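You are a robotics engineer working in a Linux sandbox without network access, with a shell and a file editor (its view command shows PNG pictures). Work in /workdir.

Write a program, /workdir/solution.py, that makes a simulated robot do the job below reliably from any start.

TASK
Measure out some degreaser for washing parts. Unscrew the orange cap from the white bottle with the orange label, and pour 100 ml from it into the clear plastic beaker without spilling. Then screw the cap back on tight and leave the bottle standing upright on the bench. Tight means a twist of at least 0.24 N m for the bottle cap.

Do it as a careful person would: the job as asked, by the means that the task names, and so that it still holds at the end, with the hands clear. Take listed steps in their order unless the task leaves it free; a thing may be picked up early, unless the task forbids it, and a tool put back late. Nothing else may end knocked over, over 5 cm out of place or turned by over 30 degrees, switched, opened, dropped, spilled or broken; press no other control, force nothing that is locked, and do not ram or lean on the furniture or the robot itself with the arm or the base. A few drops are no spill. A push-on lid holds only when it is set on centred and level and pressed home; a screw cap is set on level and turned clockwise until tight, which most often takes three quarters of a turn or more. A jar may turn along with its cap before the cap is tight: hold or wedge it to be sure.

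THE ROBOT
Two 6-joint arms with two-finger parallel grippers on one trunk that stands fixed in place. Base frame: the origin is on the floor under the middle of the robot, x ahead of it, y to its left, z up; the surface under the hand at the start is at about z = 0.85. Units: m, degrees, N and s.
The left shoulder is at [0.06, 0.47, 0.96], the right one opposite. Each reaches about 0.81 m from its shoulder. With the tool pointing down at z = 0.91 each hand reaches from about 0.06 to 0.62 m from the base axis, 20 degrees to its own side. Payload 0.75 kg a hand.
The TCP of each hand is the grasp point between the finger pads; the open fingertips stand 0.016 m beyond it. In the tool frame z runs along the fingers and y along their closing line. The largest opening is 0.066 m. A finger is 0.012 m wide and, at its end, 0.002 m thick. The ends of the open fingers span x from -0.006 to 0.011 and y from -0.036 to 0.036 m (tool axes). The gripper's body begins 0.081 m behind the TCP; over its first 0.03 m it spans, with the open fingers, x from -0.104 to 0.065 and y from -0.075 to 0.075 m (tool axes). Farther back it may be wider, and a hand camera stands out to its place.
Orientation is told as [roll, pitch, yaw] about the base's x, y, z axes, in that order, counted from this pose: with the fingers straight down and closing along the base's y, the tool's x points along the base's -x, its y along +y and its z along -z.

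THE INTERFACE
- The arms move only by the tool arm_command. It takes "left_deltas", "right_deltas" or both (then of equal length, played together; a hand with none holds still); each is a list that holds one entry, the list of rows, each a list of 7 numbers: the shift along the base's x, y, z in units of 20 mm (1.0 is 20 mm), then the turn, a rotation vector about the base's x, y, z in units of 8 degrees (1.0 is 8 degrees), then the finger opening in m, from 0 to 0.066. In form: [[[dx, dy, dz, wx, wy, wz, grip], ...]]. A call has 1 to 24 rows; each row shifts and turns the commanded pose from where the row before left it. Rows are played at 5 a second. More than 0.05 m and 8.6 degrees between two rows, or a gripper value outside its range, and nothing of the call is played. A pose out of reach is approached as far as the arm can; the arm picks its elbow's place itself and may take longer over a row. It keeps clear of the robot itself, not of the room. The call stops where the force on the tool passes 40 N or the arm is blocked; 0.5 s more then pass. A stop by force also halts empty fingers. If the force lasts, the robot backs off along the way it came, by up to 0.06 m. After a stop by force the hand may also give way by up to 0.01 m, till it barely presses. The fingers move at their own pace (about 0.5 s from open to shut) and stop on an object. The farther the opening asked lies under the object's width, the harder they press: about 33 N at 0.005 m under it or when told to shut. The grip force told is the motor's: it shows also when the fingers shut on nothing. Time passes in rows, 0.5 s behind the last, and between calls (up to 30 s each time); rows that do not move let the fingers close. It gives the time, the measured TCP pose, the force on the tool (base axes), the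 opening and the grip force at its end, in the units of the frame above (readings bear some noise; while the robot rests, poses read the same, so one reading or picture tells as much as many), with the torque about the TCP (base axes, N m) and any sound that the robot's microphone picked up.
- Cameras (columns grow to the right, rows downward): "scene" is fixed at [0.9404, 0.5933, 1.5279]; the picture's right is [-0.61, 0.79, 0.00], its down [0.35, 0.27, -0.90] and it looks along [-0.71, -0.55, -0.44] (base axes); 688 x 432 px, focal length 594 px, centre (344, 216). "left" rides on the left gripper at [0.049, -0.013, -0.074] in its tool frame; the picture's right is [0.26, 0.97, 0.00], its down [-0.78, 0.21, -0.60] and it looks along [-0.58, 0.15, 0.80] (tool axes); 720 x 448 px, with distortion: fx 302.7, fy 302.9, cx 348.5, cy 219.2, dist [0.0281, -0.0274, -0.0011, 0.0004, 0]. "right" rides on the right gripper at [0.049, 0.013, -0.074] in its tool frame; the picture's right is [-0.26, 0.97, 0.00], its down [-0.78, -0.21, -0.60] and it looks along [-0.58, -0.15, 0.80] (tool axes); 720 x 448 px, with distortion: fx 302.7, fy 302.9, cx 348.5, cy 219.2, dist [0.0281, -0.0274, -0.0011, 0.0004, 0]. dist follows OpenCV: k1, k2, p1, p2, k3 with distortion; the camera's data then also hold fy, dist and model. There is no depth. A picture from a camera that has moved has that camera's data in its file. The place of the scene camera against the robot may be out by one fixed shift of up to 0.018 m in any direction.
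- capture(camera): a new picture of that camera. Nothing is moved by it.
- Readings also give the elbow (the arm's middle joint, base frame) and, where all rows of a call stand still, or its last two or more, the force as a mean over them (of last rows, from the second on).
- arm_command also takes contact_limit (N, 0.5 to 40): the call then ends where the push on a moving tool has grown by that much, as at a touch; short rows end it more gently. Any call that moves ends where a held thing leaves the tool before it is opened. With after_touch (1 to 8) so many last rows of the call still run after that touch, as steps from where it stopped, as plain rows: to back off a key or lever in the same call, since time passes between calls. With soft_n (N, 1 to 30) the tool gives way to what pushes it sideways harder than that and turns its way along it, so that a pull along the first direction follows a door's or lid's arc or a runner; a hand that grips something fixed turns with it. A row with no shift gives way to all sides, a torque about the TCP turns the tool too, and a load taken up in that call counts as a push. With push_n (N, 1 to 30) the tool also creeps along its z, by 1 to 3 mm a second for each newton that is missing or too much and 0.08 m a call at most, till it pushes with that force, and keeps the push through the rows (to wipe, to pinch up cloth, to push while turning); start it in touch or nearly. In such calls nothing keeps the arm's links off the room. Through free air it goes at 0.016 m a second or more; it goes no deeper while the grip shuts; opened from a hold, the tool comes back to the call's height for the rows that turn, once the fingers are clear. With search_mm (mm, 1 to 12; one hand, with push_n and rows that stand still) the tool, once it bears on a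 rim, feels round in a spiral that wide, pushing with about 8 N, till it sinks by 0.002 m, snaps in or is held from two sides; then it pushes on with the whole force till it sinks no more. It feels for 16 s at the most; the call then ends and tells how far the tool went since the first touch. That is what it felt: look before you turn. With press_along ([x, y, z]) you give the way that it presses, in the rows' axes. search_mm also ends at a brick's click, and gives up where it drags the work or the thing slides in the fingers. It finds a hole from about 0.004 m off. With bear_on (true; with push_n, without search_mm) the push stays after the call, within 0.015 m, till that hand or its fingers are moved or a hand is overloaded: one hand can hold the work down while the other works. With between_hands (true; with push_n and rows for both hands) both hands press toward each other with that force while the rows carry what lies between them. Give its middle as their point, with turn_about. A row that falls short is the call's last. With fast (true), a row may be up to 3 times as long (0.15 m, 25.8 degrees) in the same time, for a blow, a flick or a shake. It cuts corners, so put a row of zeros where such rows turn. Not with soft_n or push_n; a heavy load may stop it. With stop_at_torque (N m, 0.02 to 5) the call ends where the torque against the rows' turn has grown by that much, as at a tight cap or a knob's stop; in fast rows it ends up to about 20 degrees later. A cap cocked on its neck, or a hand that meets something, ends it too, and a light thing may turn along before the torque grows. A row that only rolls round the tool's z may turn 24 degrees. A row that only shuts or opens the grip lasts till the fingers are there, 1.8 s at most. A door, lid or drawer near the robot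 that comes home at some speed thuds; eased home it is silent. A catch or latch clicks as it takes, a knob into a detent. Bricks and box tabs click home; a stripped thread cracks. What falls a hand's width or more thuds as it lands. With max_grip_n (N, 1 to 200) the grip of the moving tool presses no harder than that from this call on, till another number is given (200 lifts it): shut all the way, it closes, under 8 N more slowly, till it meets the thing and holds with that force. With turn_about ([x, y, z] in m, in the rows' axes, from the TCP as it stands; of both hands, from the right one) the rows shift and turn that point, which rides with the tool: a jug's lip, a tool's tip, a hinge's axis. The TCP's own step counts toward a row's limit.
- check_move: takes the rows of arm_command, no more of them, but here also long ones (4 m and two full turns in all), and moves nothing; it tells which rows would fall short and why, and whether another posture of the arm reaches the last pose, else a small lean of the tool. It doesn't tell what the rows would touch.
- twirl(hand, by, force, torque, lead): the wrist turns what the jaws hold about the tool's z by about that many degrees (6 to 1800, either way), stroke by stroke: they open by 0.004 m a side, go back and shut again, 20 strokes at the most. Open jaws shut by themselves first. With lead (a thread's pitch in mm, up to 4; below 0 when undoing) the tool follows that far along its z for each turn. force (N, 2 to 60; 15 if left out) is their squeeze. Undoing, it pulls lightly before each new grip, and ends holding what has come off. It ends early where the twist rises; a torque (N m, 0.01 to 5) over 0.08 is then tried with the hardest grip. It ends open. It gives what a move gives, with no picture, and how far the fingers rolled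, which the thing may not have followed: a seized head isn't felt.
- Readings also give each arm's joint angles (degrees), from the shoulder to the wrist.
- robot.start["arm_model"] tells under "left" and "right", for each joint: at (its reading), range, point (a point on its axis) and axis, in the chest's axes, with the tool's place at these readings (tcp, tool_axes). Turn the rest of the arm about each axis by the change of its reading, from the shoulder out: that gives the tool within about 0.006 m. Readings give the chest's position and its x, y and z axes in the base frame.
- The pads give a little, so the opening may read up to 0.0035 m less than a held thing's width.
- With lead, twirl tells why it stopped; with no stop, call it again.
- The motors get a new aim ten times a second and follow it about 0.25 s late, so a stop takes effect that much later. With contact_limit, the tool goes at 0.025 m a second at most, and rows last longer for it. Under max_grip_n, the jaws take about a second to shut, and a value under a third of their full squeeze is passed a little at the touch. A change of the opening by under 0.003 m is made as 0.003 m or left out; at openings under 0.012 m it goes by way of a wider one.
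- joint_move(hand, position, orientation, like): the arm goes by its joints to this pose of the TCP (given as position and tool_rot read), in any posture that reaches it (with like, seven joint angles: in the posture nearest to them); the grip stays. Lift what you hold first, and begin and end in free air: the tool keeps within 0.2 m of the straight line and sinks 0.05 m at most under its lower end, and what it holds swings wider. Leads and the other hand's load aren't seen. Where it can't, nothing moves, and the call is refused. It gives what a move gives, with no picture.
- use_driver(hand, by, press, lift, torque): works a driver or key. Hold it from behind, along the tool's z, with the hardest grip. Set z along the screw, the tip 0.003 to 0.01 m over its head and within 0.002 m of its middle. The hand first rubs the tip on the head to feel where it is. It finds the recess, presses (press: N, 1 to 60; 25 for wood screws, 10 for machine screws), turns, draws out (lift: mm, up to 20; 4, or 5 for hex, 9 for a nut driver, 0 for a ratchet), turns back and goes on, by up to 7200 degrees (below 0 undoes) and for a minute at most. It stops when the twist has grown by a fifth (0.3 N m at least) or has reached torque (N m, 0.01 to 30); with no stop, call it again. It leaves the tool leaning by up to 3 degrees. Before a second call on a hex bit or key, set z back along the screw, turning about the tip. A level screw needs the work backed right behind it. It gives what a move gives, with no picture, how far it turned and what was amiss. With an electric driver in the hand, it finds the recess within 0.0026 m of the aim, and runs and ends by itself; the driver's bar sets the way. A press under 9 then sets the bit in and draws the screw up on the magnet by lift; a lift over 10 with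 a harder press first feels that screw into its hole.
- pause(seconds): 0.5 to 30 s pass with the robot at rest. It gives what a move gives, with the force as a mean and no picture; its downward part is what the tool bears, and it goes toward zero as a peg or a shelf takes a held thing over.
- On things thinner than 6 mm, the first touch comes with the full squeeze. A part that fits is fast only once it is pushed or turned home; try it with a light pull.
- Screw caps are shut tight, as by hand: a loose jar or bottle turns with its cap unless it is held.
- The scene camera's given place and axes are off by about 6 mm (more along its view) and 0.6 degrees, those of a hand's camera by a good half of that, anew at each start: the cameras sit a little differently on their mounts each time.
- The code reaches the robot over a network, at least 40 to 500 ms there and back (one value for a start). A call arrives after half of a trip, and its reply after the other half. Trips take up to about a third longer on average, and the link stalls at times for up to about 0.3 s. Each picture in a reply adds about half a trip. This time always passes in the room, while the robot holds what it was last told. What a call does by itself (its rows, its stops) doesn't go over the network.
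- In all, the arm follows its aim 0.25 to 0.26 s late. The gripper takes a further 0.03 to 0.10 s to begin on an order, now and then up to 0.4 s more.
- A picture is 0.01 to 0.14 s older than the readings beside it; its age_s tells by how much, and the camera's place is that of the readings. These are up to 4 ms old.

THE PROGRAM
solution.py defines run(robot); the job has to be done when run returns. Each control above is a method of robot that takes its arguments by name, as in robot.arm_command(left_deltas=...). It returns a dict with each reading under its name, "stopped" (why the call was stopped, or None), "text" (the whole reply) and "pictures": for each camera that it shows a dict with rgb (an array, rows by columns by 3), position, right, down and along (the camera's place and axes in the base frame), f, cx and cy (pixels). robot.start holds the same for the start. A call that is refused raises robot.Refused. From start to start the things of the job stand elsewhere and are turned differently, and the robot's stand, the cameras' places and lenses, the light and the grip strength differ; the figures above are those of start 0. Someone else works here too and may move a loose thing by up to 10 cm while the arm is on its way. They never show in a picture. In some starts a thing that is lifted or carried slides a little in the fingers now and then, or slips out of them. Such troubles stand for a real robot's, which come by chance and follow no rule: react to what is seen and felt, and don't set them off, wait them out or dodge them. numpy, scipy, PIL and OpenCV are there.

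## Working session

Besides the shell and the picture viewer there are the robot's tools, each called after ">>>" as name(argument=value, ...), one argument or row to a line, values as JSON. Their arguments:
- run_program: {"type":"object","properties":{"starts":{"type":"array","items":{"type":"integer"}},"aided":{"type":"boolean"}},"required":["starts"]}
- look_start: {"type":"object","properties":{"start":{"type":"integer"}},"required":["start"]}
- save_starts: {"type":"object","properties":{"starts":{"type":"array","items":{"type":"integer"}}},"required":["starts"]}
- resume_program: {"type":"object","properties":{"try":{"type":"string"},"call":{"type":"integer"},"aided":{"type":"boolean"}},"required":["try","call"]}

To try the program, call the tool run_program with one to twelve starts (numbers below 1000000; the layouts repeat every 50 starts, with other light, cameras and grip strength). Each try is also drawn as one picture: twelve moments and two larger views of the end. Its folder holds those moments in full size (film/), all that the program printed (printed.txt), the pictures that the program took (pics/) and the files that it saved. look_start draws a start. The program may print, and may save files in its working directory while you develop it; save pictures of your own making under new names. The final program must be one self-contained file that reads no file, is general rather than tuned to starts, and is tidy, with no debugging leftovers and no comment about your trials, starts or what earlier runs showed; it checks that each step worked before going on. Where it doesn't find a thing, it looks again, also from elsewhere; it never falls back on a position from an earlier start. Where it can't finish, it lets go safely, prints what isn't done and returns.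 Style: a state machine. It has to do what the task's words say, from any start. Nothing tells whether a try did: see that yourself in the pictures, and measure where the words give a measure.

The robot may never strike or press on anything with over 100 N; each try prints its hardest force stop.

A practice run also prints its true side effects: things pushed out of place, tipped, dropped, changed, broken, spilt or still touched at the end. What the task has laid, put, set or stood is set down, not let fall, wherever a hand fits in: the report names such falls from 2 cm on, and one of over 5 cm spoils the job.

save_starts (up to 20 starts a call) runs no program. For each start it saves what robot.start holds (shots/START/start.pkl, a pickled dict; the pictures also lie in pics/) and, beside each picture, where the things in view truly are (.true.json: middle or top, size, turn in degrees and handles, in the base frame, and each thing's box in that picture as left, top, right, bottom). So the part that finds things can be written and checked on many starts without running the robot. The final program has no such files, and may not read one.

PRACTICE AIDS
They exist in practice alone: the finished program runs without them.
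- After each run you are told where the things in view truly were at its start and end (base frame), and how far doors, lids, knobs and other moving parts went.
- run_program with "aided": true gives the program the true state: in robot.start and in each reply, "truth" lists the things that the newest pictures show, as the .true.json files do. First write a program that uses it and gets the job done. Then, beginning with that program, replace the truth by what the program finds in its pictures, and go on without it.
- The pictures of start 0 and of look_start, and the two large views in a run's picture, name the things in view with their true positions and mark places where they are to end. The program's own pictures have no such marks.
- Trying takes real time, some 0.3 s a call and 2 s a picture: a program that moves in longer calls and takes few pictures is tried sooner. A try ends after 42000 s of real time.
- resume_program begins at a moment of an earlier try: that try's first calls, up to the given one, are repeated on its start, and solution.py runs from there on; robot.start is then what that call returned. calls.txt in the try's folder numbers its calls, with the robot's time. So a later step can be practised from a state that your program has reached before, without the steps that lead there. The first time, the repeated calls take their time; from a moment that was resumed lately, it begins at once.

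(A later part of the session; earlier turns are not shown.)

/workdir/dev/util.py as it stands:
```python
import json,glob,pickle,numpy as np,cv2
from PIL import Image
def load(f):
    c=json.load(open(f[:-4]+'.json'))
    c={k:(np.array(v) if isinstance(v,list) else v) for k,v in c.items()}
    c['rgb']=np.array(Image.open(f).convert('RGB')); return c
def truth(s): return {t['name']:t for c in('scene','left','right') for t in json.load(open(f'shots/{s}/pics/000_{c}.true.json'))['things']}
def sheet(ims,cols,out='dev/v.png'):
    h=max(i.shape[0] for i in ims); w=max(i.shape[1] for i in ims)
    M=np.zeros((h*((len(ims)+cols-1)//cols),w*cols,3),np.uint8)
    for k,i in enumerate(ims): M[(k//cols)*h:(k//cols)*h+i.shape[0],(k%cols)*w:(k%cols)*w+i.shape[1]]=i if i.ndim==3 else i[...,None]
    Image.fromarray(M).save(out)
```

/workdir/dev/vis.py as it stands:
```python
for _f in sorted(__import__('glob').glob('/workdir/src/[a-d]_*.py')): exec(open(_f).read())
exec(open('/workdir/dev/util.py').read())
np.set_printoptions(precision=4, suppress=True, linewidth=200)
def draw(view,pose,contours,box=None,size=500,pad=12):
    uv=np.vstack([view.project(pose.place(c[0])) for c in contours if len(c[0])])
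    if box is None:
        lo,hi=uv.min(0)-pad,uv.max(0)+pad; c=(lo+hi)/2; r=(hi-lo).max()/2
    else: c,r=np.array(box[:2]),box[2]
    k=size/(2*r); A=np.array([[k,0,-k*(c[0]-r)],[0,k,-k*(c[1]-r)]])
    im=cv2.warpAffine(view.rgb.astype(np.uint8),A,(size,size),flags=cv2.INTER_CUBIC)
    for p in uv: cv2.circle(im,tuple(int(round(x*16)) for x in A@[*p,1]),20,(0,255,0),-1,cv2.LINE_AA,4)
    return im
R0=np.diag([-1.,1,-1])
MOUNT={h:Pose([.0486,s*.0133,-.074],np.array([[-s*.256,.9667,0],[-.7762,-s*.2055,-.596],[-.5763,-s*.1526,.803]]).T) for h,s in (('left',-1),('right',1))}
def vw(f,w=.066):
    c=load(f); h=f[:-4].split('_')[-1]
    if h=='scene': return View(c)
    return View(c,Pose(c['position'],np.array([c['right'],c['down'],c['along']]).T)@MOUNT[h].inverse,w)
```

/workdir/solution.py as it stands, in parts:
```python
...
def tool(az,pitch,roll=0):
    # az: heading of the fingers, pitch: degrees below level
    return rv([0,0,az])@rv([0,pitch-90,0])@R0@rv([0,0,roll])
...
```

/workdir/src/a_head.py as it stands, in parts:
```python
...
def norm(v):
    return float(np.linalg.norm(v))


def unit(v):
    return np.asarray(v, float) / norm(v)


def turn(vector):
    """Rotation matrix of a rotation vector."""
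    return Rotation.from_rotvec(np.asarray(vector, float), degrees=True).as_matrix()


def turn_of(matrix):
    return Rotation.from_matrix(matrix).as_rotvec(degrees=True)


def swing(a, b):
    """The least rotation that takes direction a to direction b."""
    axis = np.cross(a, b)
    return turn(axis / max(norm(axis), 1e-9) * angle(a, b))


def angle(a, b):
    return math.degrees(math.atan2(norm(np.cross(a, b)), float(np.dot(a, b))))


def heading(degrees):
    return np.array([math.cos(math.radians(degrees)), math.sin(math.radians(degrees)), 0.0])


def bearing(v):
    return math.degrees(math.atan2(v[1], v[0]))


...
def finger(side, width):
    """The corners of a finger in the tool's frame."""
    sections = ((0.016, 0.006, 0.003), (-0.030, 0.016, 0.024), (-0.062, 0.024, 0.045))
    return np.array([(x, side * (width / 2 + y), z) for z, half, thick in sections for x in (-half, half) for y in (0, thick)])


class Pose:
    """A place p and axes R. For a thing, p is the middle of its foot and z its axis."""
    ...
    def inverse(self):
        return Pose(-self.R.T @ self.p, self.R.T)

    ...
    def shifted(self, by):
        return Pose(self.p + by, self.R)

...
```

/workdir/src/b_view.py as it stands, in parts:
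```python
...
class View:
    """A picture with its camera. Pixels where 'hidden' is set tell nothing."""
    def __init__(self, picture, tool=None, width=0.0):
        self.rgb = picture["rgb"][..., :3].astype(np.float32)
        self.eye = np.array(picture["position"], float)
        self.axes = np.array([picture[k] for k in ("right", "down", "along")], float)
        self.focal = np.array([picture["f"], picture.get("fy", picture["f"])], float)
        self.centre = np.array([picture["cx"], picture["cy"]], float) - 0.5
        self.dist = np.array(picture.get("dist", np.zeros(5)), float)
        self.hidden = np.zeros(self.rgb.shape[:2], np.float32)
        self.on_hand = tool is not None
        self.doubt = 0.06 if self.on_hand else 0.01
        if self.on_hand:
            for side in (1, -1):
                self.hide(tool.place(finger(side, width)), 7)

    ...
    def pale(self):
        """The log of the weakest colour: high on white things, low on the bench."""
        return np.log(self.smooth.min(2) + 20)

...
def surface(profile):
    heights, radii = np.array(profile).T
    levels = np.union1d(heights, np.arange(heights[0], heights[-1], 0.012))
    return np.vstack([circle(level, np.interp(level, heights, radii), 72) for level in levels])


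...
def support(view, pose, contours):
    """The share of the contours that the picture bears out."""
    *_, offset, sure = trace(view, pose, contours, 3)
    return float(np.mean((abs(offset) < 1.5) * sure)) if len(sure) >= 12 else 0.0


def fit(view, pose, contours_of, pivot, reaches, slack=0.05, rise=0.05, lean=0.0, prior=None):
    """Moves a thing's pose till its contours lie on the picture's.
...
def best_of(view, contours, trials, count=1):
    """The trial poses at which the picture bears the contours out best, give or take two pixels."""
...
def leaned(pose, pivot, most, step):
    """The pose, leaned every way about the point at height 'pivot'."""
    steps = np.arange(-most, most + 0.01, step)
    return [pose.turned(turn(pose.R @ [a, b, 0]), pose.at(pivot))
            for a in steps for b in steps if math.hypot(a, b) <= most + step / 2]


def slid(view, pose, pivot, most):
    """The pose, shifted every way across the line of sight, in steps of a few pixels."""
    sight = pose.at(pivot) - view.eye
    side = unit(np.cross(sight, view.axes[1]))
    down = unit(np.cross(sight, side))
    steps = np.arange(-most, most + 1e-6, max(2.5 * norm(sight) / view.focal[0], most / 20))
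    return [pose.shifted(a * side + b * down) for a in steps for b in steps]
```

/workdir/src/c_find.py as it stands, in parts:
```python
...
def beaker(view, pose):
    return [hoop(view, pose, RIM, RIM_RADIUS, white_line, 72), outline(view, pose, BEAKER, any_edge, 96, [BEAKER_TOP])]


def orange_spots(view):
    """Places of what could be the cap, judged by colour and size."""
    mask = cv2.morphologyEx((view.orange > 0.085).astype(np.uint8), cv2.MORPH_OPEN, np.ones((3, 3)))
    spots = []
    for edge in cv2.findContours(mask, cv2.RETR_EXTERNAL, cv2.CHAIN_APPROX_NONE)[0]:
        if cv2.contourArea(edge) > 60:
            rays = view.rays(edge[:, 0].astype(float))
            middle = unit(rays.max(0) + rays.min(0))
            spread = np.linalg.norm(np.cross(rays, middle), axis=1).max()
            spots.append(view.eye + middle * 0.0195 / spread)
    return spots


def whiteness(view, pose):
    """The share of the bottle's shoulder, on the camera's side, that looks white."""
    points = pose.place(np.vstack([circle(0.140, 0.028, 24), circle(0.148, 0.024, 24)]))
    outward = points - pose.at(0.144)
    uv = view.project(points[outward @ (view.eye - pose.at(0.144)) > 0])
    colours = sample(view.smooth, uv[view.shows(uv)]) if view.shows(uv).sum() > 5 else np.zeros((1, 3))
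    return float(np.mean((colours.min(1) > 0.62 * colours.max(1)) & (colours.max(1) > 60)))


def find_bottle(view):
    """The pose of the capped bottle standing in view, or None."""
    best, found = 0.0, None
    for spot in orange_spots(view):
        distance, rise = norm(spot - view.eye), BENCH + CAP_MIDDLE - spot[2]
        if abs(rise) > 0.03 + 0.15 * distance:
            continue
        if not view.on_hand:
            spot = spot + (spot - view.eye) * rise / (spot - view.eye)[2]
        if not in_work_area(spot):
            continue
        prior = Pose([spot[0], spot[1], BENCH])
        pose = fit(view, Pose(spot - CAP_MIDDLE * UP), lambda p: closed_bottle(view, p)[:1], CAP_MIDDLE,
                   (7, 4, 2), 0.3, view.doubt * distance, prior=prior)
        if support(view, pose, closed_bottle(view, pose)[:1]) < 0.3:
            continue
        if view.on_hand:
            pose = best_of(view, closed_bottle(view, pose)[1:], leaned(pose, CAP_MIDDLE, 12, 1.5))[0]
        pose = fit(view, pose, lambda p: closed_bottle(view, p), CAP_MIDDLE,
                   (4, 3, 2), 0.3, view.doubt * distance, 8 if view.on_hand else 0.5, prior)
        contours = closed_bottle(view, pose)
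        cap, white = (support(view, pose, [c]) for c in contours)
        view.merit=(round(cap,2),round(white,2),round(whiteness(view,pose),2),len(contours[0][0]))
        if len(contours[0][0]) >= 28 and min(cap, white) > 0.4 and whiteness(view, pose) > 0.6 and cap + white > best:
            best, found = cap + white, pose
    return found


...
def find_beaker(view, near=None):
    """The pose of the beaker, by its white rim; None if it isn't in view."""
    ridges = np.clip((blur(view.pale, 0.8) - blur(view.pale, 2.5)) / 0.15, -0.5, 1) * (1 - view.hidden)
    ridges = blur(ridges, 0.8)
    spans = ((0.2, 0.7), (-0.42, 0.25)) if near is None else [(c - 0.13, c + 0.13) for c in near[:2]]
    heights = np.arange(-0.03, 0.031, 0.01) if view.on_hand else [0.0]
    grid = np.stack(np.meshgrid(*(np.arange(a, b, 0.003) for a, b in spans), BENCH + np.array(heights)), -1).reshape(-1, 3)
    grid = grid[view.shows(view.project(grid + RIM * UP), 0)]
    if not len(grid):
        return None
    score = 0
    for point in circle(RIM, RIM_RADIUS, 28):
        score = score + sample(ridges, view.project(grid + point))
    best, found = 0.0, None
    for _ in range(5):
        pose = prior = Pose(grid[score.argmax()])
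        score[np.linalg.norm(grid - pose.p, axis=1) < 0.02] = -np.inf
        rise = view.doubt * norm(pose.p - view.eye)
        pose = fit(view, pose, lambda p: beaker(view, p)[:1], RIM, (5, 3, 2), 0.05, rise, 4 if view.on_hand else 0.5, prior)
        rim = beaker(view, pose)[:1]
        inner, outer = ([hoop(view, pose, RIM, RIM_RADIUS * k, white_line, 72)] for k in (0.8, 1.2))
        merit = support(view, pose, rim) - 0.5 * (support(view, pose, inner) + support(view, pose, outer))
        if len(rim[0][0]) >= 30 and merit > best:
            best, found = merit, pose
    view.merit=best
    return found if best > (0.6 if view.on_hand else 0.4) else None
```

```bash
cd /workdir && python - <<'E'
exec(open('dev/vis.py').read())
for h in ('left','right'):
    P=[];A=[];F=[]
    for s in range(30):
        st=pickle.load(open(f'shots/{s}/start.pkl','rb'))
        T=Pose(st[h+'_position'],Rotation.from_euler('xyz',st[h+'_tool_rot'],degrees=True).as_matrix()@R0)
        v=View(st['pictures'][h]); M=T.inverse@Pose(v.eye,v.axes.T); P.append(M.p*1000); A.append(turn_of(M.R@MOUNT[h].R.T)); F.append([*v.focal,*v.centre,*v.dist[:2]])
    print(h,np.mean(P,0),np.std(P,0),np.mean(A,0),np.std(A,0),np.mean(F,0),np.std(F,0))
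print([k for k in st]); print(st['text'][:1500])
E
grep -h -o "TEXT:.*" runs/*/printed.txt | cut -c1-300 | sort | uniq -c | sort -rn | head; grep -h -o "stop=.*" runs/*/printed.txt | sort | uniq -c
```

```text
left [ 48.568  -12.9032 -74.4128] [0.3548 0.198  0.4856] [-0.0032 -0.0541 -0.0019] [0.0609 0.0469 0.0542] [302.7    302.9    348.     218.7      0.0281  -0.0274] [0. 0. 0. 0. 0. 0.]
right [ 48.3438  12.9158 -73.4226] [0.9756 0.6547 0.5486] [ 0.0141 -0.0392 -0.0025] [0.0619 0.0612 0.06  ] [302.7    302.9    348.     218.7      0.0281  -0.0274] [0. 0. 0. 0. 0. 0.]
['stopped', 'text', 'time_s', 'left_position', 'left_tool_rot', 'left_ft_force', 'left_ft_torque', 'left_gripper_width', 'left_grip_force', 'left_joint angles', 'left_elbow', 'right_position', 'right_tool_rot', 'right_ft_force', 'right_ft_torque', 'right_gripper_width', 'right_grip_force', 'right_joint angles', 'right_elbow', 'chest position', 'chest axes', 'pictures', 'arm_model']
time_s: 0.0
left_position: [0.2908, 0.2031, 1.1471]
left_tool_rot: [0.4, 0.3, 0.0]
left_ft_force: [-0.2, -0.7, 0.3]
left_ft_torque: [0.0, 0.02, 0.0]
left_gripper_width: 0.066
left_grip_force: 0.1
left_joint angles: [49.2, 1.7, 0.0, 71.2, 0.0, 107.8, 49.1]
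left_elbow: [0.105, 0.4178, 1.258]
right_position: [0.3006, -0.4696, 1.1584]
right_tool_rot: [0.1, 0.3, 0.2]
right_ft_force: [0.9, -0.6, 1.2]
right_ft_torque: [0.0, 0.06, 0.02]
right_gripper_width: 0.066
right_grip_force: 0.1
right_joint angles: [0.0, -19.3, 0.0, 90.7, 0.1, 108.9, -0.2]
right_elbow: [0.0171, -0.47, 1.2631]
chest position: [-0.0, 0.0002, 0.9602]
chest axes: [[1.0, 0.0, 0.0], [0.0, 1.0, 0.0], [0.0, 0.0, 1.0]]
     15 TEXT: right joints allow a turn about the tool's z of: [170.0, -170.0]
      2 TEXT: stops so far: 1, the hardest at 40 N
      1 TEXT: stops so far: 1, the hardest at 40 N | stopped in row 3 (right hand): the force on the tool passed its limit at 40 N (the readings are from after the stop); the commanded pose is now the measured one
      1 TEXT: right joints allow a turn about the tool's z of: [340.0, -350.0]
      1 TEXT: right hand out of reach, approached as far as the arm can: row 1 (row 1: the arm can't take that pose from this posture; short by 0.023 m and 1.0 degrees) | right joints allow a turn about the tool's z of: [340.0, -350.0]
      1 TEXT: fingers rolled: -128.0 | strokes: 6 | stopped: the arm has no room for the strokes
     95 stop=None
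      1 stop=stopped in row 3 (right hand): the force on the tool passed its limit at 40 N (the readings are from after the stop); the commanded pose is now the measured one
      1 stop=the arm has no room for the strokes
```

```bash
cd /workdir && for n in 118 121 125 132 138 147; do python -c "
import json;c=json.load(open('runs/013_start14/pics/${n}_left.json'));print($n,c['position'],c['along'],c['right'])"; done; python - <<'E'
exec(open('dev/vis.py').read())
a=vw('runs/013_start14/pics/118_left.png')
for n in (121,125,132,138,147):
    b=vw(f'runs/013_start14/pics/{n}_left.png'); print(n,cv2.phaseCorrelate(a.pale[:128,420:548].copy(),b.pale[:128,420:548].copy()))
E
grep -h -B0 -A3 "allow a turn" runs/003_start3/printed.txt | head -5
```

```text
118 [0.384, 0.0187, 1.0205] [0.6679, -0.6942, -0.2683] [0.6788, 0.716, -0.1628]
121 [0.384, 0.0186, 1.0203] [0.6678, -0.6943, -0.2682] [0.6789, 0.7159, -0.1628]
125 [0.384, 0.0184, 1.0201] [0.6677, -0.6943, -0.2681] [0.6791, 0.7158, -0.1627]
132 [0.3842, 0.0182, 1.0196] [0.6678, -0.6943, -0.2684] [0.679, 0.716, -0.1626]
138 [0.3839, 0.0179, 1.0192] [0.6679, -0.6941, -0.2688] [0.6788, 0.7162, -0.1621]
147 [0.384, 0.0179, 1.0184] [0.6675, -0.6941, -0.2695] [0.6791, 0.7159, -0.1618]
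121 ((0.2381069245566394, 0.009421616456755544), 1.0214511547237635)
125 ((0.5417395141825807, 0.13250705738030888), 1.006547984201461)
132 ((0.6667648701368734, 0.5987006446944463), 1.016460308805108)
138 ((0.77673500156628, 1.2078411992005655), 0.9887998113408685)
147 ((0.7692119973781004, 1.8753263315949837), 1.0345901633263566)
right joints allow a turn about the tool's z of: [120.0, -220.0]
chest position: [0.0, -0.0001, 0.9598]
chest axes: [[1.0, 0.0, 0.0], [0.0, 1.0, 0.0], [0.0, 0.0, 1.0]]
dict_keys(['stopped', 'text', 'time_s', 'left_position', 'left_tool_rot', 'left_ft_force', 'left_mean force', 'left_ft_torque', 'left_gripper_width', 'left_grip_force', 'left_joint angles', 'left_elbow', 'right_position', 'right_tool_rot', 'right_ft_force', 'right_mean force', 'right_ft_torque', 'right_gripper_width', 'right_grip_force', 'right_joint angles', 'right_elbow', "right joints allow a turn about the tool's z of", 'chest position', 'chest axes', 'truth', 'pictures']) dict_keys([])
[0.05, 0, 0] t=3.0 right p=[ 0.3524 -0.1834  1.1486] err_mm=[-2.  -1.8  0.9] rerr=[ 0.3 -0.1 -0. ] F=[-14.9, -13.8, -15.0] T=[0.17, -0.25, -0.06] w=0.066 gf=0.1 q=[44.4, 14.4, 0.0, 53.5, 0.0, 112.4, 44.4] stop=None
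```

```bash
cd /workdir && python - <<'E'
s=open('src/c_find.py').read()
s=s.replace("        view.merit=(round(cap,2),round(white,2),round(whiteness(view,pose),2),len(contours[0][0]))\n","")
s=s.replace("    view.merit=best\n","")
s=s.replace("if len(contours[0][0]) >= 28 and min(cap, white) > 0.4 and whiteness(view, pose) > 0.6 and cap + white > best:\n            best, found = cap + white, pose",
"merit = cap + white + whiteness(view, pose)\n        if len(contours[0][0]) >= 28 and cap > 0.65 and white > 0.4 and merit > max(best, 2.15):\n            best, found = merit, pose")
a=s.index('def orange_spots'); b=s.index('def whiteness')
s=s[:a]+'''def orange_spots(view):
    """Places of what could be the cap, judged by colour and size."""
    spots = []
    for level in (0.085, 0.13, 0.18):
        mask = cv2.morphologyEx((view.orange > level).astype(np.uint8), cv2.MORPH_OPEN, np.ones((3, 3)))
        for edge in cv2.findContours(mask, cv2.RETR_EXTERNAL, cv2.CHAIN_APPROX_NONE)[0]:
            if cv2.contourArea(edge) > 60:
                rays = view.rays(edge[:, 0].astype(float))
                middle = unit(rays.max(0) + rays.min(0))
                spot = view.eye + middle * 0.0195 / np.linalg.norm(np.cross(rays, middle), axis=1).max()
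                if all(norm(spot - other) > 0.06 * norm(spot - view.eye) for other in spots):
                    spots.append(spot)
    return spots


'''+s[b:]
s+='''

def refind(view, guess, contours_of, pivot, slide=0.012, lean=6.0):
    """The pose of a thing that is known to lie about at 'guess', and the support of each contour."""
    pose = best_of(view, contours_of(view, guess), slid(view, guess, pivot, slide))[0]
    pose = fit(view, pose, lambda p: contours_of(view, p), pivot, (6, 4), slide, slide, lean, guess)
    pose = best_of(view, contours_of(view, pose), leaned(pose, pivot, lean, 1.0))[0]
    pose = fit(view, pose, lambda p: contours_of(view, p), pivot, (4, 3, 2, 2), slide, slide, lean, guess)
    return pose, [support(view, pose, [contour]) for contour in contours_of(view, pose)]
'''
open('src/c_find.py','w').write(s)
s=open('src/b_view.py').read()
s=s.replace("self.on_hand = tool is not None","self.tool, self.on_hand = tool, tool is not None")
open('src/b_view.py','w').write(s)
E
cat > src/e_arms.py <<'E'


# ---------------------------------------------------------------- arms

SHOULDER = {"left": np.array([0.06, 0.47, 0.96]), "right": np.array([0.06, -0.47, 0.96])}
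UPPER_ARM, FOREARM, HAND, ELBOW_SET = 0.3059, 0.300, 0.200, 11.31
JOINT_LIMITS = np.array([(-175, 175), (-104, 70), (-90, 90), (22, 178), (-175, 175), (-105, 126), (-175, 175)])
WRIST_BEND = {"left": 1, "right": -1}
DOWN = np.diag([-1.0, 1.0, -1.0])
OPEN = 0.066


class Setback(Exception):
    """A step did not work."""


def pointing(azimuth, pitch, roll=0.0):
    """Tool axes with the fingers toward 'azimuth', 'pitch' below level, rolled about their own line."""
    return turn(azimuth * UP) @ turn([0, pitch - 90, 0]) @ DOWN @ turn(roll * UP)


def joints_for(side, pose):
    """The joint angles at a tool pose, in the posture that this arm works in; None if out of reach."""
    wrist = pose.at(-HAND) - SHOULDER[side]
    cosine = (wrist @ wrist - UPPER_ARM ** 2 - FOREARM ** 2) / (2 * UPPER_ARM * FOREARM)
    if abs(cosine) > 1:
        return None
    elbow = math.acos(cosine)
    upper = angle(wrist, UP) - math.degrees(math.atan2(FOREARM * math.sin(elbow), UPPER_ARM + FOREARM * cosine))
    forearm = turn(bearing(wrist) * UP) @ turn([0, upper + math.degrees(elbow), 0])
    twist, bend, roll = Rotation.from_matrix(forearm.T @ pose.R).as_euler("ZYZ", degrees=True)
    if WRIST_BEND[side] < 0:
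        twist, bend, roll = twist + 180, -bend, roll + 180
    mirror = -WRIST_BEND[side]
    angles = [mirror * bearing(wrist), upper - ELBOW_SET, 0, math.degrees(elbow) + ELBOW_SET, mirror * twist, bend, mirror * roll]
    return (np.array(angles) + 180) % 360 - 180


def room(side, pose):
    """Degrees left at a tool pose to the nearest joint limit, or to a straight wrist, where the arm sticks."""
    angles = joints_for(side, pose)
    if angles is None:
        return -90.0
    return min((angles - JOINT_LIMITS[:, 0]).min(), (JOINT_LIMITS[:, 1] - angles).min(),
               abs(angles[5]) - 6, 110 - abs(angles[4]))


def between(a, b, count):
    """Poses along the straight way from a to b."""
    spin = turn_of(b.R @ a.R.T)
    return [Pose(a.p + t * (b.p - a.p), turn(t * spin) @ a.R) for t in np.linspace(0, 1, count)]


class Arm:
    """One arm. Its soft joints leave the tool off its aim, so goals are reached by the readings."""

    def __init__(self, rig, side):
        self.rig, self.side = rig, side
        self.aim = self.pose
        self.opening = OPEN if self.read("grip_force") < 5 else 0.0

    def read(self, name):
        return self.rig.readings[f"{self.side}_{name}"]

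    @property
    def pose(self):
        return Pose(self.read("position"), Rotation.from_euler("xyz", self.read("tool_rot"), degrees=True).as_matrix() @ DOWN)

    @property
    def width(self):
        return self.read("gripper_width")

    @property
    def wrist(self):
        return self.read("joint angles")[6]

    def look(self):
        self.rig.call("pause", seconds=0.5)
        return View(self.rig.picture(self.side), self.pose, self.width)

    def play(self, shift, spin, count, **options):
        """Shifts and turns the aim in so many rows. False if the arm was stopped or fell short."""
        row = [float(x) for x in (*np.asarray(shift) / count / 0.02, *np.asarray(spin) / count / 8, self.opening)]
        for done in range(0, count, 24):
            reply = self.rig.call("arm_command", **{f"{self.side}_deltas": [[row] * min(24, count - done)]}, **options)
            if reply["stopped"] or "out of reach" in reply["text"]:
                self.aim = self.pose
                return False
        self.aim = self.aim.turned(turn(spin)).shifted(shift)
        return True

    def nudge(self, shift, spin=(0.0, 0.0, 0.0), pace=0.01, **options):
        """Moves the aim by 'pace' a row at most."""
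        count = math.ceil(max(norm(shift) / pace, norm(spin) / min(8.0, 400 * pace), 1))
        return self.play(shift, spin, count, **options)

    def go(self, goal, pace=0.02, within=0.004, tries=4):
        """Goes straight to a pose in free air, till the readings lie within so much of it."""
        for _ in range(tries):
            shift, spin = goal.p - self.pose.p, turn_of(goal.R @ self.pose.R.T)
            if norm(shift) < within and norm(spin) < 400 * within:
                break
            if not self.nudge(shift, spin, pace):
                raise Setback(f"the {self.side} arm was stopped on its way")

    def roll(self, degrees, advance=0.0, rate=20.0, **options):
        """Turns the wrist alone about the tool's z and moves along it."""
        return self.play(advance * self.aim.axis, degrees * self.aim.axis, math.ceil(abs(degrees) / rate), **options)

    def swing_to(self, goal):
        """Goes by the joints, which also gets the wrist into its working posture."""
        turned = Rotation.from_matrix(goal.R @ DOWN).as_euler("xyz", degrees=True)
        self.rig.call("joint_move", hand=self.side, position=goal.p.tolist(), orientation=turned.tolist(),
                      like=joints_for(self.side, goal).tolist())
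        self.aim = goal

    def grip(self, opening):
        self.opening = opening
        self.play(np.zeros(3), np.zeros(3), 3)


class Rig:
    """The robot with its latest readings."""

    def __init__(self, robot):
        self.robot, self.readings = robot, dict(robot.start)
        self.left, self.right = Arm(self, "left"), Arm(self, "right")

    def call(self, name, **arguments):
        try:
            reply = getattr(self.robot, name)(**arguments)
        except self.robot.Refused as refusal:
            raise Setback(f"{name} was refused: {refusal}") from None
        self.readings.update(reply)
        return reply

    def picture(self, camera):
        return self.call("capture", camera=camera)["pictures"][camera]

    def scene(self):
        return View(self.picture("scene"))
E
cat > dev/t.py <<'E'
exec(open('dev/vis.py').read()); exec(open('src/e_arms.py').read())
for s in range(30):
    T=truth(s); out=f'{s:2d}'
    for c in ('scene','left','right'):
        v=vw(f'shots/{s}/pics/000_{c}.png')
        b=find_bottle(v)
        e=lambda p,n,h:'       -      ' if p is None else '%4.0f %4.0f %4.0f'%tuple((p.at(h)-[*T[n]['centre'][:2],BENCH+h])*1000)
        out+=' | %s'%(e(b,'degreaser bottle',.183))
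    print(out,end='\n' if s%2 else '    ')
print(joints_for('right',Pose([0.3788,0.1391,0.9839],pointing(62.4,3))),joints_for('left',Pose([0.3853,0.1302,1.1157],pointing(-45,90))))
for x in (.39,):
  for y in (.10,.12,.14,.16,.18):
    print(x,y,[round(room('left',Pose([x,y,z],turn([t,t,0])@pointing(-45,90)))) for z in (1.04,1.08,1.10,1.13) for t in (-4,4)],[round(room('right',Pose([x,y,z],pointing(62-d,3)))) for z in (.954,1.03,1.08) for d in (0,20,40)])
E
python dev/t.py
```

```text
 0 |   13    7   19 |        -       |        -           1 |    7   -8   -1 |   -1   -1    6 |        -      
 2 |    1    7   15 |        -       |        -           3 |        -       |        -       |        -      
 4 |   -7    3   10 |   -3   10   -0 |        -           5 |    2    4   25 |        -       |        -      
 6 |    5   11    7 |        -       |        -           7 |    5   -5   17 |   -7   -8    7 |        -      
 8 |   -0   -2    7 |        -       |        -           9 |   -1   14   10 |   -8    3   -2 |        -      
10 |   -2    6    8 |  -21  -13   -4 |        -          11 |   -4   16   12 |        -       |        -      
12 |   -9    4    5 |   -4    0   10 |        -          13 |   10   -1   10 |   -6    6    6 |        -      
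14 |   17   -6   16 |    6    1    3 |        -          15 |    1   -4   14 |   -4   -7    3 |        -      
16 |   -8   -1    6 |   -5   13   -6 |        -          17 |   11   10   12 |        -       |        -      
18 |    2   -8    4 |        -       |        -          19 |   -1   -8   11 |   -7  -14   17 |        -      
20 |   -5   -2    1 |        -       |        -          21 |   -2   -2   14 |    2    6   -4 |        -      
22 |    5    4    1 |        -       |        -          23 |  -17    0   10 |    2   13    1 |        -      
24 |    3   -4    2 |        -       |        -          25 |    3    5    5 |    0    3   10 |        -      
26 |    2    9   -1 |   -4   13    6 |        -          27 |   12    2   14 |   -4    2   -6 |        -      
28 |   -4    3   -2 |        -       |        -          29 |   -4    6   10 |    1    4    9 |        -      
[ 62.3615  38.871    0.      83.7039  -0.078  -29.5749   0.0658] [ 46.2489  28.4681   0.      37.8271   0.     113.7048   1.2489]
0.39 0.1 [36, 17, 27, -90, 20, -90, 2, -90] [32, 30, 23, 21, 29, 30, 14, 25, 28]
0.39 0.12 [38, 20, 29, 9, 25, -4, 15, -90] [29, 27, 19, 19, 28, 26, 12, 24, 25]
0.39 0.14 [40, 23, 31, 13, 27, 7, 19, -90] [26, 24, 15, 16, 27, 22, 9, 24, 21]
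0.39 0.16 [41, 25, 33, 16, 29, 11, 22, 1] [23, 21, 10, 14, 26, 16, 6, 23, 17]
0.39 0.18 [42, 27, 34, 18, 30, 14, 23, 5] [20, 17, 3, 11, 23, 7, 3, 23, -90]
```

```bash
cd /workdir && cat > src/f_plan.py <<'E'


# ---------------------------------------------------------------- planning

GRIP_HEIGHT = 0.104
CAMERA = np.array([0.0486, -0.0129, -0.0741])


def block(xs, ys, zs):
    return np.stack(np.meshgrid(*(np.linspace(a, b, math.ceil((b - a) / 0.02) + 1) for a, b in (xs, ys, zs))), -1).reshape(-1, 3)


HAND_SHAPE = np.vstack([finger(1, OPEN), finger(-1, OPEN), finger(1, OPEN) * [1, 0.8, 0.75], finger(-1, OPEN) * [1, 0.8, 0.75],
                        block((-0.036, 0.036), (-0.075, 0.075), (-0.111, -0.07)),
                        block((-0.104, 0.065), (-0.035, 0.035), (-0.111, -0.07)),
                        block((-0.04, 0.04), (-0.045, 0.045), (-0.25, -0.111))])


def gap_to(beaker_at, points):
    """The least distance from some points to the beaker."""
    beside = np.linalg.norm(points[:, :2] - beaker_at[:2], axis=1) - RIM_RADIUS
    return float(np.hypot(np.maximum(beside, 0), np.maximum(points[:, 2] - BENCH - RIM, 0)).min())


def side_grip(place, azimuth, height=GRIP_HEIGHT, back=0.0):
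    """The right tool's pose, level, at a bottle that stands at 'place'."""
    return Pose([place[0], place[1], BENCH + height] - back * heading(azimuth), pointing(azimuth, 0))


def berth(place, beaker_at):
    """(cost, azimuth) of the best way for the right hand to hold a bottle at 'place'; None if there is none."""
    straight = bearing(place - SHOULDER["right"])
    options = []
    for azimuth in straight + np.arange(-60, 41, 4):
        poses = [side_grip(place, azimuth, *at) for at in ((GRIP_HEIGHT, 0), (0.175, 0), (0.175, 0.08))]
        gap = gap_to(beaker_at, poses[0].place(HAND_SHAPE))
        ease = min(room("right", pose) for pose in poses)
        if gap > 0.008 and ease > 4 and poses[2].at(-HAND)[0] > 0.10:
            options.append((abs(azimuth - straight + 8) / 40 + 80 * max(0.04 - gap, 0) + max(14 - ease, 0) / 8, azimuth))
    return min(options, default=None)


def left_reaches(place):
    """Whether the left hand can work the cap of a bottle there, with some lean to spare."""
    azimuth = bearing(place - SHOULDER["left"])
    return room("left", Pose([place[0], place[1], BENCH + CAP_TOP + 0.05], pointing(azimuth, 96))) > 4


def stand_for(bottle_at, beaker_at):
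    """(place, azimuth) where both hands can work on the bottle, clear of the beaker and of the bench's edge."""
    places = [np.array([x, y, BENCH]) for x in np.arange(min(bottle_at[0], 0.385), 0.47, 0.015) for y in np.arange(0.08, 0.23, 0.015)]
    options = []
    for place in [np.array([*bottle_at[:2], BENCH])] + places:
        way = berth(place, beaker_at) if left_reaches(place) and norm((place - beaker_at)[:2]) > 0.12 else None
        if way:
            distance = norm((place - bottle_at)[:2])
            options.append((way[0] + 8 * distance + (distance > 0), len(options), place, way[1]))
    if not options:
        raise Setback("no place is free where both hands reach the bottle")
    return min(options)[2:]


def gazing(eye, point, ray, up):
    """The left tool's pose with its camera at 'eye', 'point' along 'ray' and upward toward 'up' (tool axes)."""
    def frame(ahead, above):
        side = unit(np.cross(ahead, above))
        return np.c_[unit(ahead), side, np.cross(unit(ahead), side)]

    axes = frame(np.subtract(point, eye), UP) @ frame(ray, up).T
    return Pose(eye - axes @ CAMERA, axes)
E
cat > src/g_job.py <<'E'


# ---------------------------------------------------------------- the job

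WATCH_RAY = (-0.25, 0.05, 1.0)
WATCHES = (((0.26, 0.34, 1.26), (0.45, 0.03, 0.93)), ((0.30, 0.20, 1.28), (0.45, -0.20, 0.90)),
           ((0.28, 0.40, 1.30), (0.45, 0.18, 0.93)), ((0.42, 0.30, 1.30), (0.42, -0.08, 0.90)))


class Job:
    """The state machine. Each state is a method that checks its own work and returns the next state."""

    def __init__(self, robot):
        self.rig = Rig(robot)
        self.left, self.right = self.rig.left, self.rig.right
        self.bottle = None        # the standing bottle, as the right hand finds it
        self.beaker_at = None
        self.scene_shift = np.zeros(3)
        self.azimuth = None       # from where the right hand holds the bottle
        self.held = None          # the bottle in the right tool's frame
        self.stand = None         # the right tool's pose when the bottle stands for the work on its cap

    # ------------------------------------------------------------ looking

    def watch(self, number=0):
        """Takes the left hand up and out of the way, to where it overlooks the bench."""
        eye, point = WATCHES[number]
        self.left.go(gazing(np.array(eye), point, WATCH_RAY, (-1, 0, 0)), 0.04, 0.02)

    def views(self):
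        """Pictures to search in, from ever more places, each with the shift that its camera is known to have."""
        yield self.rig.scene(), self.scene_shift
        for number in range(len(WATCHES)):
            self.watch(number)
            yield self.left.look(), np.zeros(3)
            if number % 2:
                yield self.rig.scene(), self.scene_shift

    def survey(self):
        self.watch()
        bottle = beaker = None
        for view, shift in self.views():
            if bottle is None and (bottle := find_bottle(view)):
                self.bottle, self.by_scene = Pose([*(bottle.at(CAP_MIDDLE) + shift)[:2], BENCH]), not view.on_hand
            if beaker is None and (beaker := find_beaker(view)):
                self.beaker_at = beaker.at(RIM) + shift
            if bottle and beaker:
                self.watch()
                return self.approach
        raise Setback("the bottle is not to be seen" if bottle is None else "the beaker is not to be seen")

    def check_beaker(self):
        """Looks whether the beaker still stands where it did; a hidden beaker is taken to."""
        found = find_beaker(self.rig.scene(), self.beaker_at)
        if found:
            self.beaker_at = found.at(RIM) + self.scene_shift
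        elif (found := find_beaker(self.left.look(), self.beaker_at)) and norm((found.at(RIM) - self.beaker_at)[:2]) > 0.035:
            self.beaker_at = found.at(RIM)

    # ------------------------------------------------------------ taking the bottle

    def hover(self, azimuth, height, back, within):
        """Brings the right hand to a place by the bottle and looks. Returns how far off the cap was from where it was thought."""
        cap = self.bottle.at(CAP_MIDDLE)
        goal = side_grip(cap, azimuth, cap[2] - BENCH - CAP_MIDDLE + height, back)
        self.right.go(goal.turned(swing(UP, self.bottle.axis)), 0.02 if back else 0.01, within, 6)
        seen = find_bottle(self.right.look())
        if seen is None:
            raise Setback("the right hand does not see the bottle")
        self.bottle = seen if back < 0.1 else Pose(seen.at(CAP_MIDDLE) - CAP_MIDDLE * UP)
        return seen.at(CAP_MIDDLE) - cap

    def approach(self):
        if self.right.read("joint angles")[5] > 0:
            self.right.swing_to(Pose([0.42, -0.27, 1.11], pointing(28, 0)))
        straight = bearing(self.bottle.p - SHOULDER["right"])
        self.right.go(side_grip(self.bottle.p, straight - 8, 0.245, 0.2), 0.04, 0.02)
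        error = self.hover(straight - 8, 0.18, 0.2, 0.008)
        way = berth(self.bottle.p, self.beaker_at)
        if way is None:
            raise Setback("the right hand has no way to the bottle")
        self.azimuth = way[1]
        step = self.hover(self.azimuth, 0.175, 0.08, 0.004)
        if norm(step) > 0.025:
            return self.approach
        if self.by_scene and norm((error + step)[:2]) < 0.03:
            self.scene_shift = self.scene_shift + (error + step) * [1, 1, 0]
            self.beaker_at = self.beaker_at + (error + step) * [1, 1, 0]
        self.by_scene = False
        return self.straddle

    def straddle(self):
        """The bottle is as wide as the open fingers, so they go round its neck and slide down over the shoulder."""
        self.check_beaker()
        if gap_to(self.beaker_at, side_grip(self.bottle.p, self.azimuth).place(HAND_SHAPE)) < 0.02:
            way = berth(self.bottle.p, self.beaker_at)
            if way is None:
                raise Setback("the beaker is in the right hand's way")
            self.azimuth = way[1]
        if norm(self.hover(self.azimuth, 0.175, 0.08, 0.004)) > 0.012:
            return self.approach
        self.hover(self.azimuth, 0.170, 0.0, 0.003)
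        for _ in range(3):
            if norm(self.hover(self.azimuth, 0.150, 0.0, 0.0012)) < 0.0015:
                break
        return self.grasp

    def grasp(self):
        start = self.right.pose
        on_axis = start.inverse.place(self.bottle.at(0.150))
        for drop in (0.023, 0.150 - GRIP_HEIGHT):
            self.right.go(Pose(start.place(on_axis) - drop * UP, start.R), 0.005, 0.003, 3)
        self.right.grip(0.0)
        self.held = start.inverse @ self.bottle.shifted(start.p - self.right.pose.p)
        self.check_hold(closed_bottle)
        self.bottle = Pose([*self.right.pose.p[:2], BENCH])
        self.stand = self.right.pose
        return self.bring

    def check_hold(self, contours_of):
        """Sees whether and how the bottle lies in the right hand."""
        if not 0.058 < self.right.width < 0.0655:
            raise Setback("the bottle is not in the right hand")
        view = self.right.look()
        seen, (top, white) = refind(view, view.tool @ self.held, contours_of, 0.15)
        if white > 0.4:
            self.held = view.tool.inverse @ seen

    def bring(self):
        """Stands the bottle where the left hand reaches its cap from above."""
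        self.check_beaker()
        place, azimuth = stand_for(self.bottle.p, self.beaker_at)
        if norm(place - self.bottle.p) > 0.005:
            start = self.right.pose
            self.stand = start.turned(turn((azimuth - self.azimuth) * UP)).shifted(place - self.bottle.p)
            self.azimuth = azimuth
            load = np.vstack([HAND_SHAPE, self.held.place(surface(BODY))])
            free = min(gap_to(self.beaker_at, pose.place(load)) for pose in between(start, self.stand, 8)) > 0.012
            lift = (0.018 if free else 0.11) * UP
            self.right.go(start.shifted(lift), 0.01, 0.006)
            self.right.go(self.stand.shifted(lift), 0.015, 0.006)
            self.set_down(closed_bottle)
        return self.centre

    def set_down(self, contours_of):
        """Lowers the bottle at its stand till the bench bears it, and lets it settle upright."""
        self.check_hold(contours_of)
        foot = self.stand.p[2] + self.held.p[0] - GRIP_HEIGHT
        self.right.go(Pose([*self.stand.p[:2], foot + 0.014], self.stand.R), 0.008, 0.004)
        heights = [self.right.pose.p[2]]
        while len(heights) < 3 or heights[-3] - heights[-1] > 0.002 or heights[-1] > foot + 0.012:
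            if len(heights) > 20:
                raise Setback("the bottle does not come down on the bench")
            self.right.nudge(-0.004 * UP, pace=0.004)
            heights.append(self.right.pose.p[2])
        self.right.grip(OPEN)
        self.right.grip(0.0)
        self.check_hold(contours_of)
        self.stand = self.right.pose
        self.bottle = Pose([*self.stand.p[:2], BENCH])

    # ------------------------------------------------------------ the cap

    def in_line(self, bottle, height):
        """The left tool's pose on the bottle's axis at some height, rolled as it is now."""
        now = self.left.pose
        return Pose(bottle.at(height), swing(now.axis, -bottle.axis) @ now.R)

    def centre(self):
        azimuth = bearing(self.bottle.p - SHOULDER["left"])
        self.left.go(Pose(self.bottle.at(CAP_TOP + 0.09), pointing(azimuth, 80)), 0.03, 0.01)
        seen = find_bottle(self.left.look())
        if seen is None:
            raise Setback("the left hand does not see the bottle")
        self.seen = seen
        return None
E
cat > dev/hook.py <<'E'


# ======== dev hook
import pickle, time
np.set_printoptions(precision=4, suppress=True, linewidth=220)
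TRUTH={}
_call=Rig.call
def call(self,name,**a):
    r=_call(self,name,**a); self.n=getattr(self,'n',0)+1
    if 'truth' in r: TRUTH.update({t['name']:t for t in r['truth']})
    if r.get('stopped') or 'out of reach' in r['text']: print(f'  [{self.n}] !!',name,[l for l in r['text'].split('\n') if 'stop' in l or 'reach' in l])
    return r
Rig.call=call
def tr():
    return ' '.join(f"{k[:1]}{n[-3:]}={TRUTH[n]['centre']}/{TRUTH[n]['tilt']}/{TRUTH[n]['yaw']:.0f}" for k,n in (('','degreaser bottle'),('','bottle cap'),('','wash beaker')) if n in TRUTH)
def st(arm): return f"{arm.side} p={arm.pose.p} aim-p={np.round((arm.aim.p-arm.pose.p)*1000)} w={arm.width} q={arm.read('joint angles')}"
def log(job,*a): print(f"[{getattr(job.rig,'n',0)} t={job.rig.readings['time_s']}]",*a)
def wrap(name,after=None):
    f=getattr(Job,name)
    def g(self,*a,**k):
        r=f(self,*a,**k); log(self,name,after(self,r) if after else ''); return r
    g.__name__=name; setattr(Job,name,g)
def save(job,tag):
    pickle.dump({k:v for k,v in vars(job).items() if k not in('rig','left','right')}|{'aims':(job.left.aim,job.right.aim)},open(f'{tag}.pkl','wb'))
wrap('survey',lambda j,r:f'{j.bottle.p} {j.beaker_at} {tr()}')
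wrap('hover',lambda j,r:f'err={np.round(r*1000,1)} cap={j.bottle.at(CAP_MIDDLE)} ax={j.bottle.axis} {st(j.right)}')
wrap('check_beaker',lambda j,r:f'{j.beaker_at} shift={j.scene_shift}')
wrap('check_hold',lambda j,r:f'held={j.held.at(GRIP_HEIGHT)*1000} ax={j.held.axis} {st(j.right)} {tr()}')
E
cat > dev/e2.py <<'E'
def run(robot):
    j=Job(robot); s=j.survey
    while s: s=s()
    b=j.seen; L=j.left
    for k in range(3):
        L.go(j.in_line(b,CAP_TOP+.04),.015,.001,6); v=L.look(); b=find_bottle(v); log(j,'over',b.at(CAP_TOP),b.axis,st(L))
    for q in (80,160,80,0,-80,-160):
        L.roll(L.wrist-q); v=L.look(); c=find_bottle(v)
        log(j,'roll',q,c.at(CAP_TOP),c.axis,'in tool',v.tool.inverse.place(c.at(CAP_TOP))*1000,v.tool.R.T@c.axis,st(L),tr())
E
cat > dev/mk.sh <<'E'
#!/bin/bash
cat /workdir/src/*.py "$@" > /workdir/solution.py
E
cat > dev/t.py <<'E'
exec(open('dev/vis.py').read()); exec(open('src/e_arms.py').read()); exec(open('src/f_plan.py').read())
import time
for s in range(30):
    T=truth(s); B=np.array(T['degreaser bottle']['centre']); K=np.array(T['wash beaker']['centre']); t=time.time()
    w=berth(B,K); p,a=stand_for(B,K)
    print(s,'%.2f dev %.0f gap %.3f'%(w[0],w[1]-bearing(B-SHOULDER['right']),gap_to(K,side_grip(B,w[1]).place(HAND_SHAPE))) if w else None,p[:2],'dev %.0f gap %.3f'%(a-bearing(p-SHOULDER['right']),gap_to(K,side_grip(p,a).place(HAND_SHAPE))),'%.1f'%(time.time()-t))
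exec(open('src/g_job.py').read())
for e,p in WATCHES: g=gazing(np.array(e),p,WATCH_RAY,(-1,0,0)); print(g.p,joints_for('left',g))
E
python dev/t.py; dev/mk.sh dev/hook.py dev/e2.py
```

```text
0 0.30 dev -20 gap 0.040 [0.385 0.125] dev -8 gap 0.178 0.2
1 0.10 dev -12 gap 0.046 [0.4  0.14] dev -8 gap 0.070 0.2
2 0.40 dev -24 gap 0.040 [0.385 0.125] dev -8 gap 0.074 0.2
3 0.00 dev -8 gap 0.145 [0.4  0.14] dev -8 gap 0.256 0.2
4 0.20 dev -16 gap 0.052 [0.351 0.096] dev -16 gap 0.052 0.4
5 3.27 dev -36 gap 0.012 [0.38 0.23] dev -16 gap 0.039 0.3
6 0.16 dev -12 gap 0.039 [0.385 0.125] dev -8 gap 0.119 0.2
7 0.30 dev -20 gap 0.044 [0.415 0.155] dev -8 gap 0.112 0.2
8 0.30 dev -20 gap 0.040 [0.385 0.125] dev -8 gap 0.136 0.2
9 0.00 dev -8 gap 0.207 [0.415 0.155] dev -8 gap 0.225 0.2
10 0.00 dev -8 gap 0.090 [0.385 0.125] dev -8 gap 0.181 0.2
11 0.00 dev -8 gap 0.090 [0.43 0.17] dev -8 gap 0.134 0.2
12 0.00 dev -8 gap 0.090 [0.367 0.11 ] dev -8 gap 0.118 0.3
13 0.30 dev -20 gap 0.047 [0.43 0.17] dev -8 gap 0.114 0.2
14 0.00 dev -8 gap 0.105 [0.43 0.17] dev -8 gap 0.153 0.2
15 0.00 dev -8 gap 0.072 [0.385 0.125] dev -8 gap 0.156 0.2
16 0.30 dev -20 gap 0.047 [0.385 0.125] dev -8 gap 0.041 0.2
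17 0.80 dev -40 gap 0.042 [0.385 0.125] dev -8 gap 0.072 0.2
18 0.00 dev -8 gap 0.076 [0.385 0.125] dev -8 gap 0.160 0.2
19 0.04 dev -8 gap 0.107 [0.384 0.208] dev -8 gap 0.107 0.2
20 0.00 dev -8 gap 0.118 [0.43 0.17] dev -8 gap 0.185 0.2
21 0.00 dev -8 gap 0.150 [0.385 0.125] dev -8 gap 0.236 0.2
22 0.00 dev -8 gap 0.108 [0.43 0.17] dev -8 gap 0.195 0.2
23 0.00 dev -8 gap 0.089 [0.385 0.125] dev -8 gap 0.139 0.2
24 0.30 dev -20 gap 0.045 [0.415 0.155] dev -16 gap 0.041 0.2
25 0.00 dev -8 gap 0.109 [0.43 0.17] dev -8 gap 0.139 0.2
26 0.00 dev -8 gap 0.155 [0.4  0.14] dev -8 gap 0.209 0.2
27 0.10 dev -12 gap 0.042 [0.43 0.17] dev -8 gap 0.044 0.2
28 0.33 dev -8 gap 0.127 [0.43 0.17] dev -8 gap 0.151 0.2
29 0.14 dev -12 gap 0.041 [0.436 0.18 ] dev -12 gap 0.041 0.2
[0.3106 0.275  1.2249] [ 25.3218 -20.4041   0.      84.945   20.224   87.8369 -29.7955]
[0.3375 0.1262 1.2458] [ 43.5173   4.886    0.      53.5675  16.9304  91.058  -21.8521]
[0.3324 0.3472 1.2501] [ 13.3358 -13.0075   0.      68.863   17.23   106.9945 -31.9831]
[0.4292 0.2209 1.259 ] None
```

```bash
cd /workdir && sed -i 's/((0.42, 0.30, 1.30), (0.42, -0.08, 0.90))/((0.38, 0.28, 1.22), (0.42, -0.08, 0.90))/' src/g_job.py && python dev/t.py | tail -1 && dev/mk.sh dev/hook.py dev/e2.py
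```

```text
[0.3982 0.1992 1.186 ] [ 25.0986   5.1864   0.      65.8875  30.6081  91.6012 -53.8037]
```

>>> run_program(
  starts=[0],
  aided=true,
)

```text
start 0: the program ran to its end; ended at 123 s after 100 calls; force stops 0; side effects: degreaser is still touched; picture: runs/014_start0/film.png
truly, at the start (base frame, m): degreaser bottle middle [0.462, -0.044, 0.944], turned 11.0 degrees; wash beaker middle [0.512, -0.183, 0.895], turned -12.0 degrees; bottle cap middle [0.462, -0.044, 1.033], turned 11.0 degrees; test lead plug middle [0.591, 0.516, 0.855], turned 96.0 degrees; lock ring middle [0.6, -0.38, 0.9], turned -90.0 degrees
truly, at the end (base frame, m): degreaser bottle middle [0.409, 0.108, 0.944], turned 26.0 degrees; wash beaker middle [0.512, -0.183, 0.895], turned -12.0 degrees; bottle cap middle [0.409, 0.108, 1.034], turned 26.0 degrees; harness main connector middle [0.644, 0.137, 0.856], turned 56.0 degrees; right brake handle middle [0.663, 0.055, 0.862], turned to -0.0 degrees (shut 0.0, open 22.0); brake lever lead middle [0.699, 0.008, 0.855]; right brake lever middle [0.725, 0.08, 0.865], turned -90.0 degrees; right brake plug middle [0.718, 0.084, 0.854], turned -17.0 degrees; right barrel adjuster middle [0.728, 0.127, 0.865], turned to 0.0 degrees (shut 0.0, open 1800.0); left brake lever middle [0.702, 0.002, 0.865], turned -90.0 degrees; left brake plug middle [0.718, 0.026, 0.854], turned 26.0 degrees; left brake handle middle [0.683, -0.063, 0.862], turned to -0.0 degrees (shut 0.0, open 22.0); brake lever lead middle [0.743, 0.072, 0.855]; left barrel adjuster middle [0.752, 0.012, 0.865], turned to 0.0 degrees (shut 0.0, open 1800.0); black motor wire middle [0.797, 0.088, 0.862]; cable band middle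 [0.785, -0.017, 0.863], turned -90.0 degrees
truly, parts that move: left brake handle turns from 0 (shut) to 22 (open) degrees: -0 at the start, -0 to -0 on the way, -0 at the end; left barrel adjuster turns from 0 (shut) to 1800 (open) degrees: 0 at the start, 0 to 0 on the way, 0 at the end; right brake handle turns from 0 (shut) to 22 (open) degrees: -0 at the start, -0 to -0 on the way, -0 at the end; right barrel adjuster turns from 0 (shut) to 1800 (open) degrees: 0 at the start, 0 to 0 on the way, 0 at the end
0.895]/0/-12
[66 t=83.5] over [0.4118 0.1114 1.0387] [ 0.0272 -0.026   0.9993] left p=[0.4117 0.1103 1.0775] aim-p=[-0.  2.  8.] w=0.0659 q=[45.9, 39.7, 0.0, 25.8, -0.8, 116.7, -1.2]
[74 t=91.7] over [0.4121 0.1112 1.039 ] [ 0.0267 -0.0251  0.9993] left p=[0.4126 0.11   1.0778] aim-p=[ 0. -1.  1.] w=0.0659 q=[45.6, 41.1, 0.0, 23.1, 0.0, 118.2, -1.3]
[82 t=100.1] over [0.4122 0.1111 1.039 ] [ 0.0264 -0.0247  0.9993] left p=[0.4135 0.1104 1.0783] aim-p=[-1.  1. 12.] w=0.0659 q=[45.5, 41.3, 0.0, 22.7, 0.0, 118.3, -1.7]
[85 t=104.0] roll 80 [0.415  0.1166 1.0378] [ 0.0218 -0.042   0.9989] in tool [-4.8926  2.8009 40.5788] [ 0.004  -0.0086 -1.    ] left p=[0.4134 0.1102 1.0782] aim-p=[-1.  1. 12.] w=0.0659 q=[45.7, 41.1, 0.0, 23.1, -0.5, 118.0, 79.9] tle=[0.409, 0.108, 0.944]/0/26 cap=[0.409, 0.108, 1.034]/0/26 ker=[0.512, -0.183, 0.895]/0/-12
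[88 t=107.9] roll 160 [0.4105 0.1202 1.0395] [ 0.0356 -0.0266  0.999 ] in tool [-8.3924 -3.08   42.7319] [-0.0065 -0.011  -0.9999] left p=[0.4124 0.1097 1.0818] aim-p=[-0.  2.  9.] w=0.0659 q=[45.7, 44.1, 0.0, 16.5, -0.3, 122.0, 159.9] tle=[0.409, 0.108, 0.944]/0/26 cap=[0.409, 0.108, 1.034]/0/26 ker=[0.512, -0.183, 0.895]/0/-12
[91 t=111.5] roll 80 [0.4153 0.1165 1.0385] [ 0.0232 -0.0416  0.9989] in tool [-4.8054  4.1341 33.2846] [ 0.0049  0.0085 -1.    ] left p=[0.4148 0.1088 1.0715] aim-p=[-3.  3. 19.] w=0.0659 q=[45.7, 42.8, 0.0, 21.2, -0.6, 119.1, 80.4] tle=[0.409, 0.108, 0.944]/0/26 cap=[0.409, 0.108, 1.034]/0/26 ker=[0.512, -0.183, 0.895]/0/-12
[94 t=115.2] roll 0 [0.4126 0.1114 1.0391] [ 0.0256 -0.0215  0.9994] in tool [ 1.7529  1.708  35.7498] [ 0.0087  0.0033 -1.    ] left p=[0.4137 0.1079 1.0747] aim-p=[-1.  3. 16.] w=0.0659 q=[45.6, 41.6, 0.0, 22.9, 0.0, 118.0, 0.0] tle=[0.409, 0.108, 0.944]/0/26 cap=[0.409, 0.108, 1.034]/0/26 ker=[0.512, -0.183, 0.895]/0/-12
[97 t=118.8] roll -80 [0.4069 0.1127 1.0371] [ 0.0307 -0.0199  0.9993] in tool [-0.3873 -5.4491 41.3645] [-0.0036 -0.0036 -1.    ] left p=[0.413  0.1091 1.0782] aim-p=[-1.  2. 12.] w=0.0659 q=[45.4, 41.8, 0.0, 21.8, 0.8, 118.7, -79.7] tle=[0.409, 0.108, 0.944]/0/26 cap=[0.409, 0.108, 1.034]/0/26 ker=[0.512, -0.183, 0.895]/0/-12
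[100 t=122.6] roll -160 [0.408  0.1187 1.0393] [ 0.0531 -0.0294  0.9982] in tool [-5.6319 -4.5705 44.3515] [ 0.017  -0.0052 -0.9998] left p=[0.4127 0.111  1.0833] aim-p=[-0.  0.  7.] w=0.0659 q=[45.4, 43.6, 0.0, 17.1, 0.4, 121.7, -160.1] tle=[0.409, 0.108, 0.944]/0/26 cap=[0.409, 0.108, 1.034]/0/26 ker=[0.512, -0.183, 0.895]/0/-12
```

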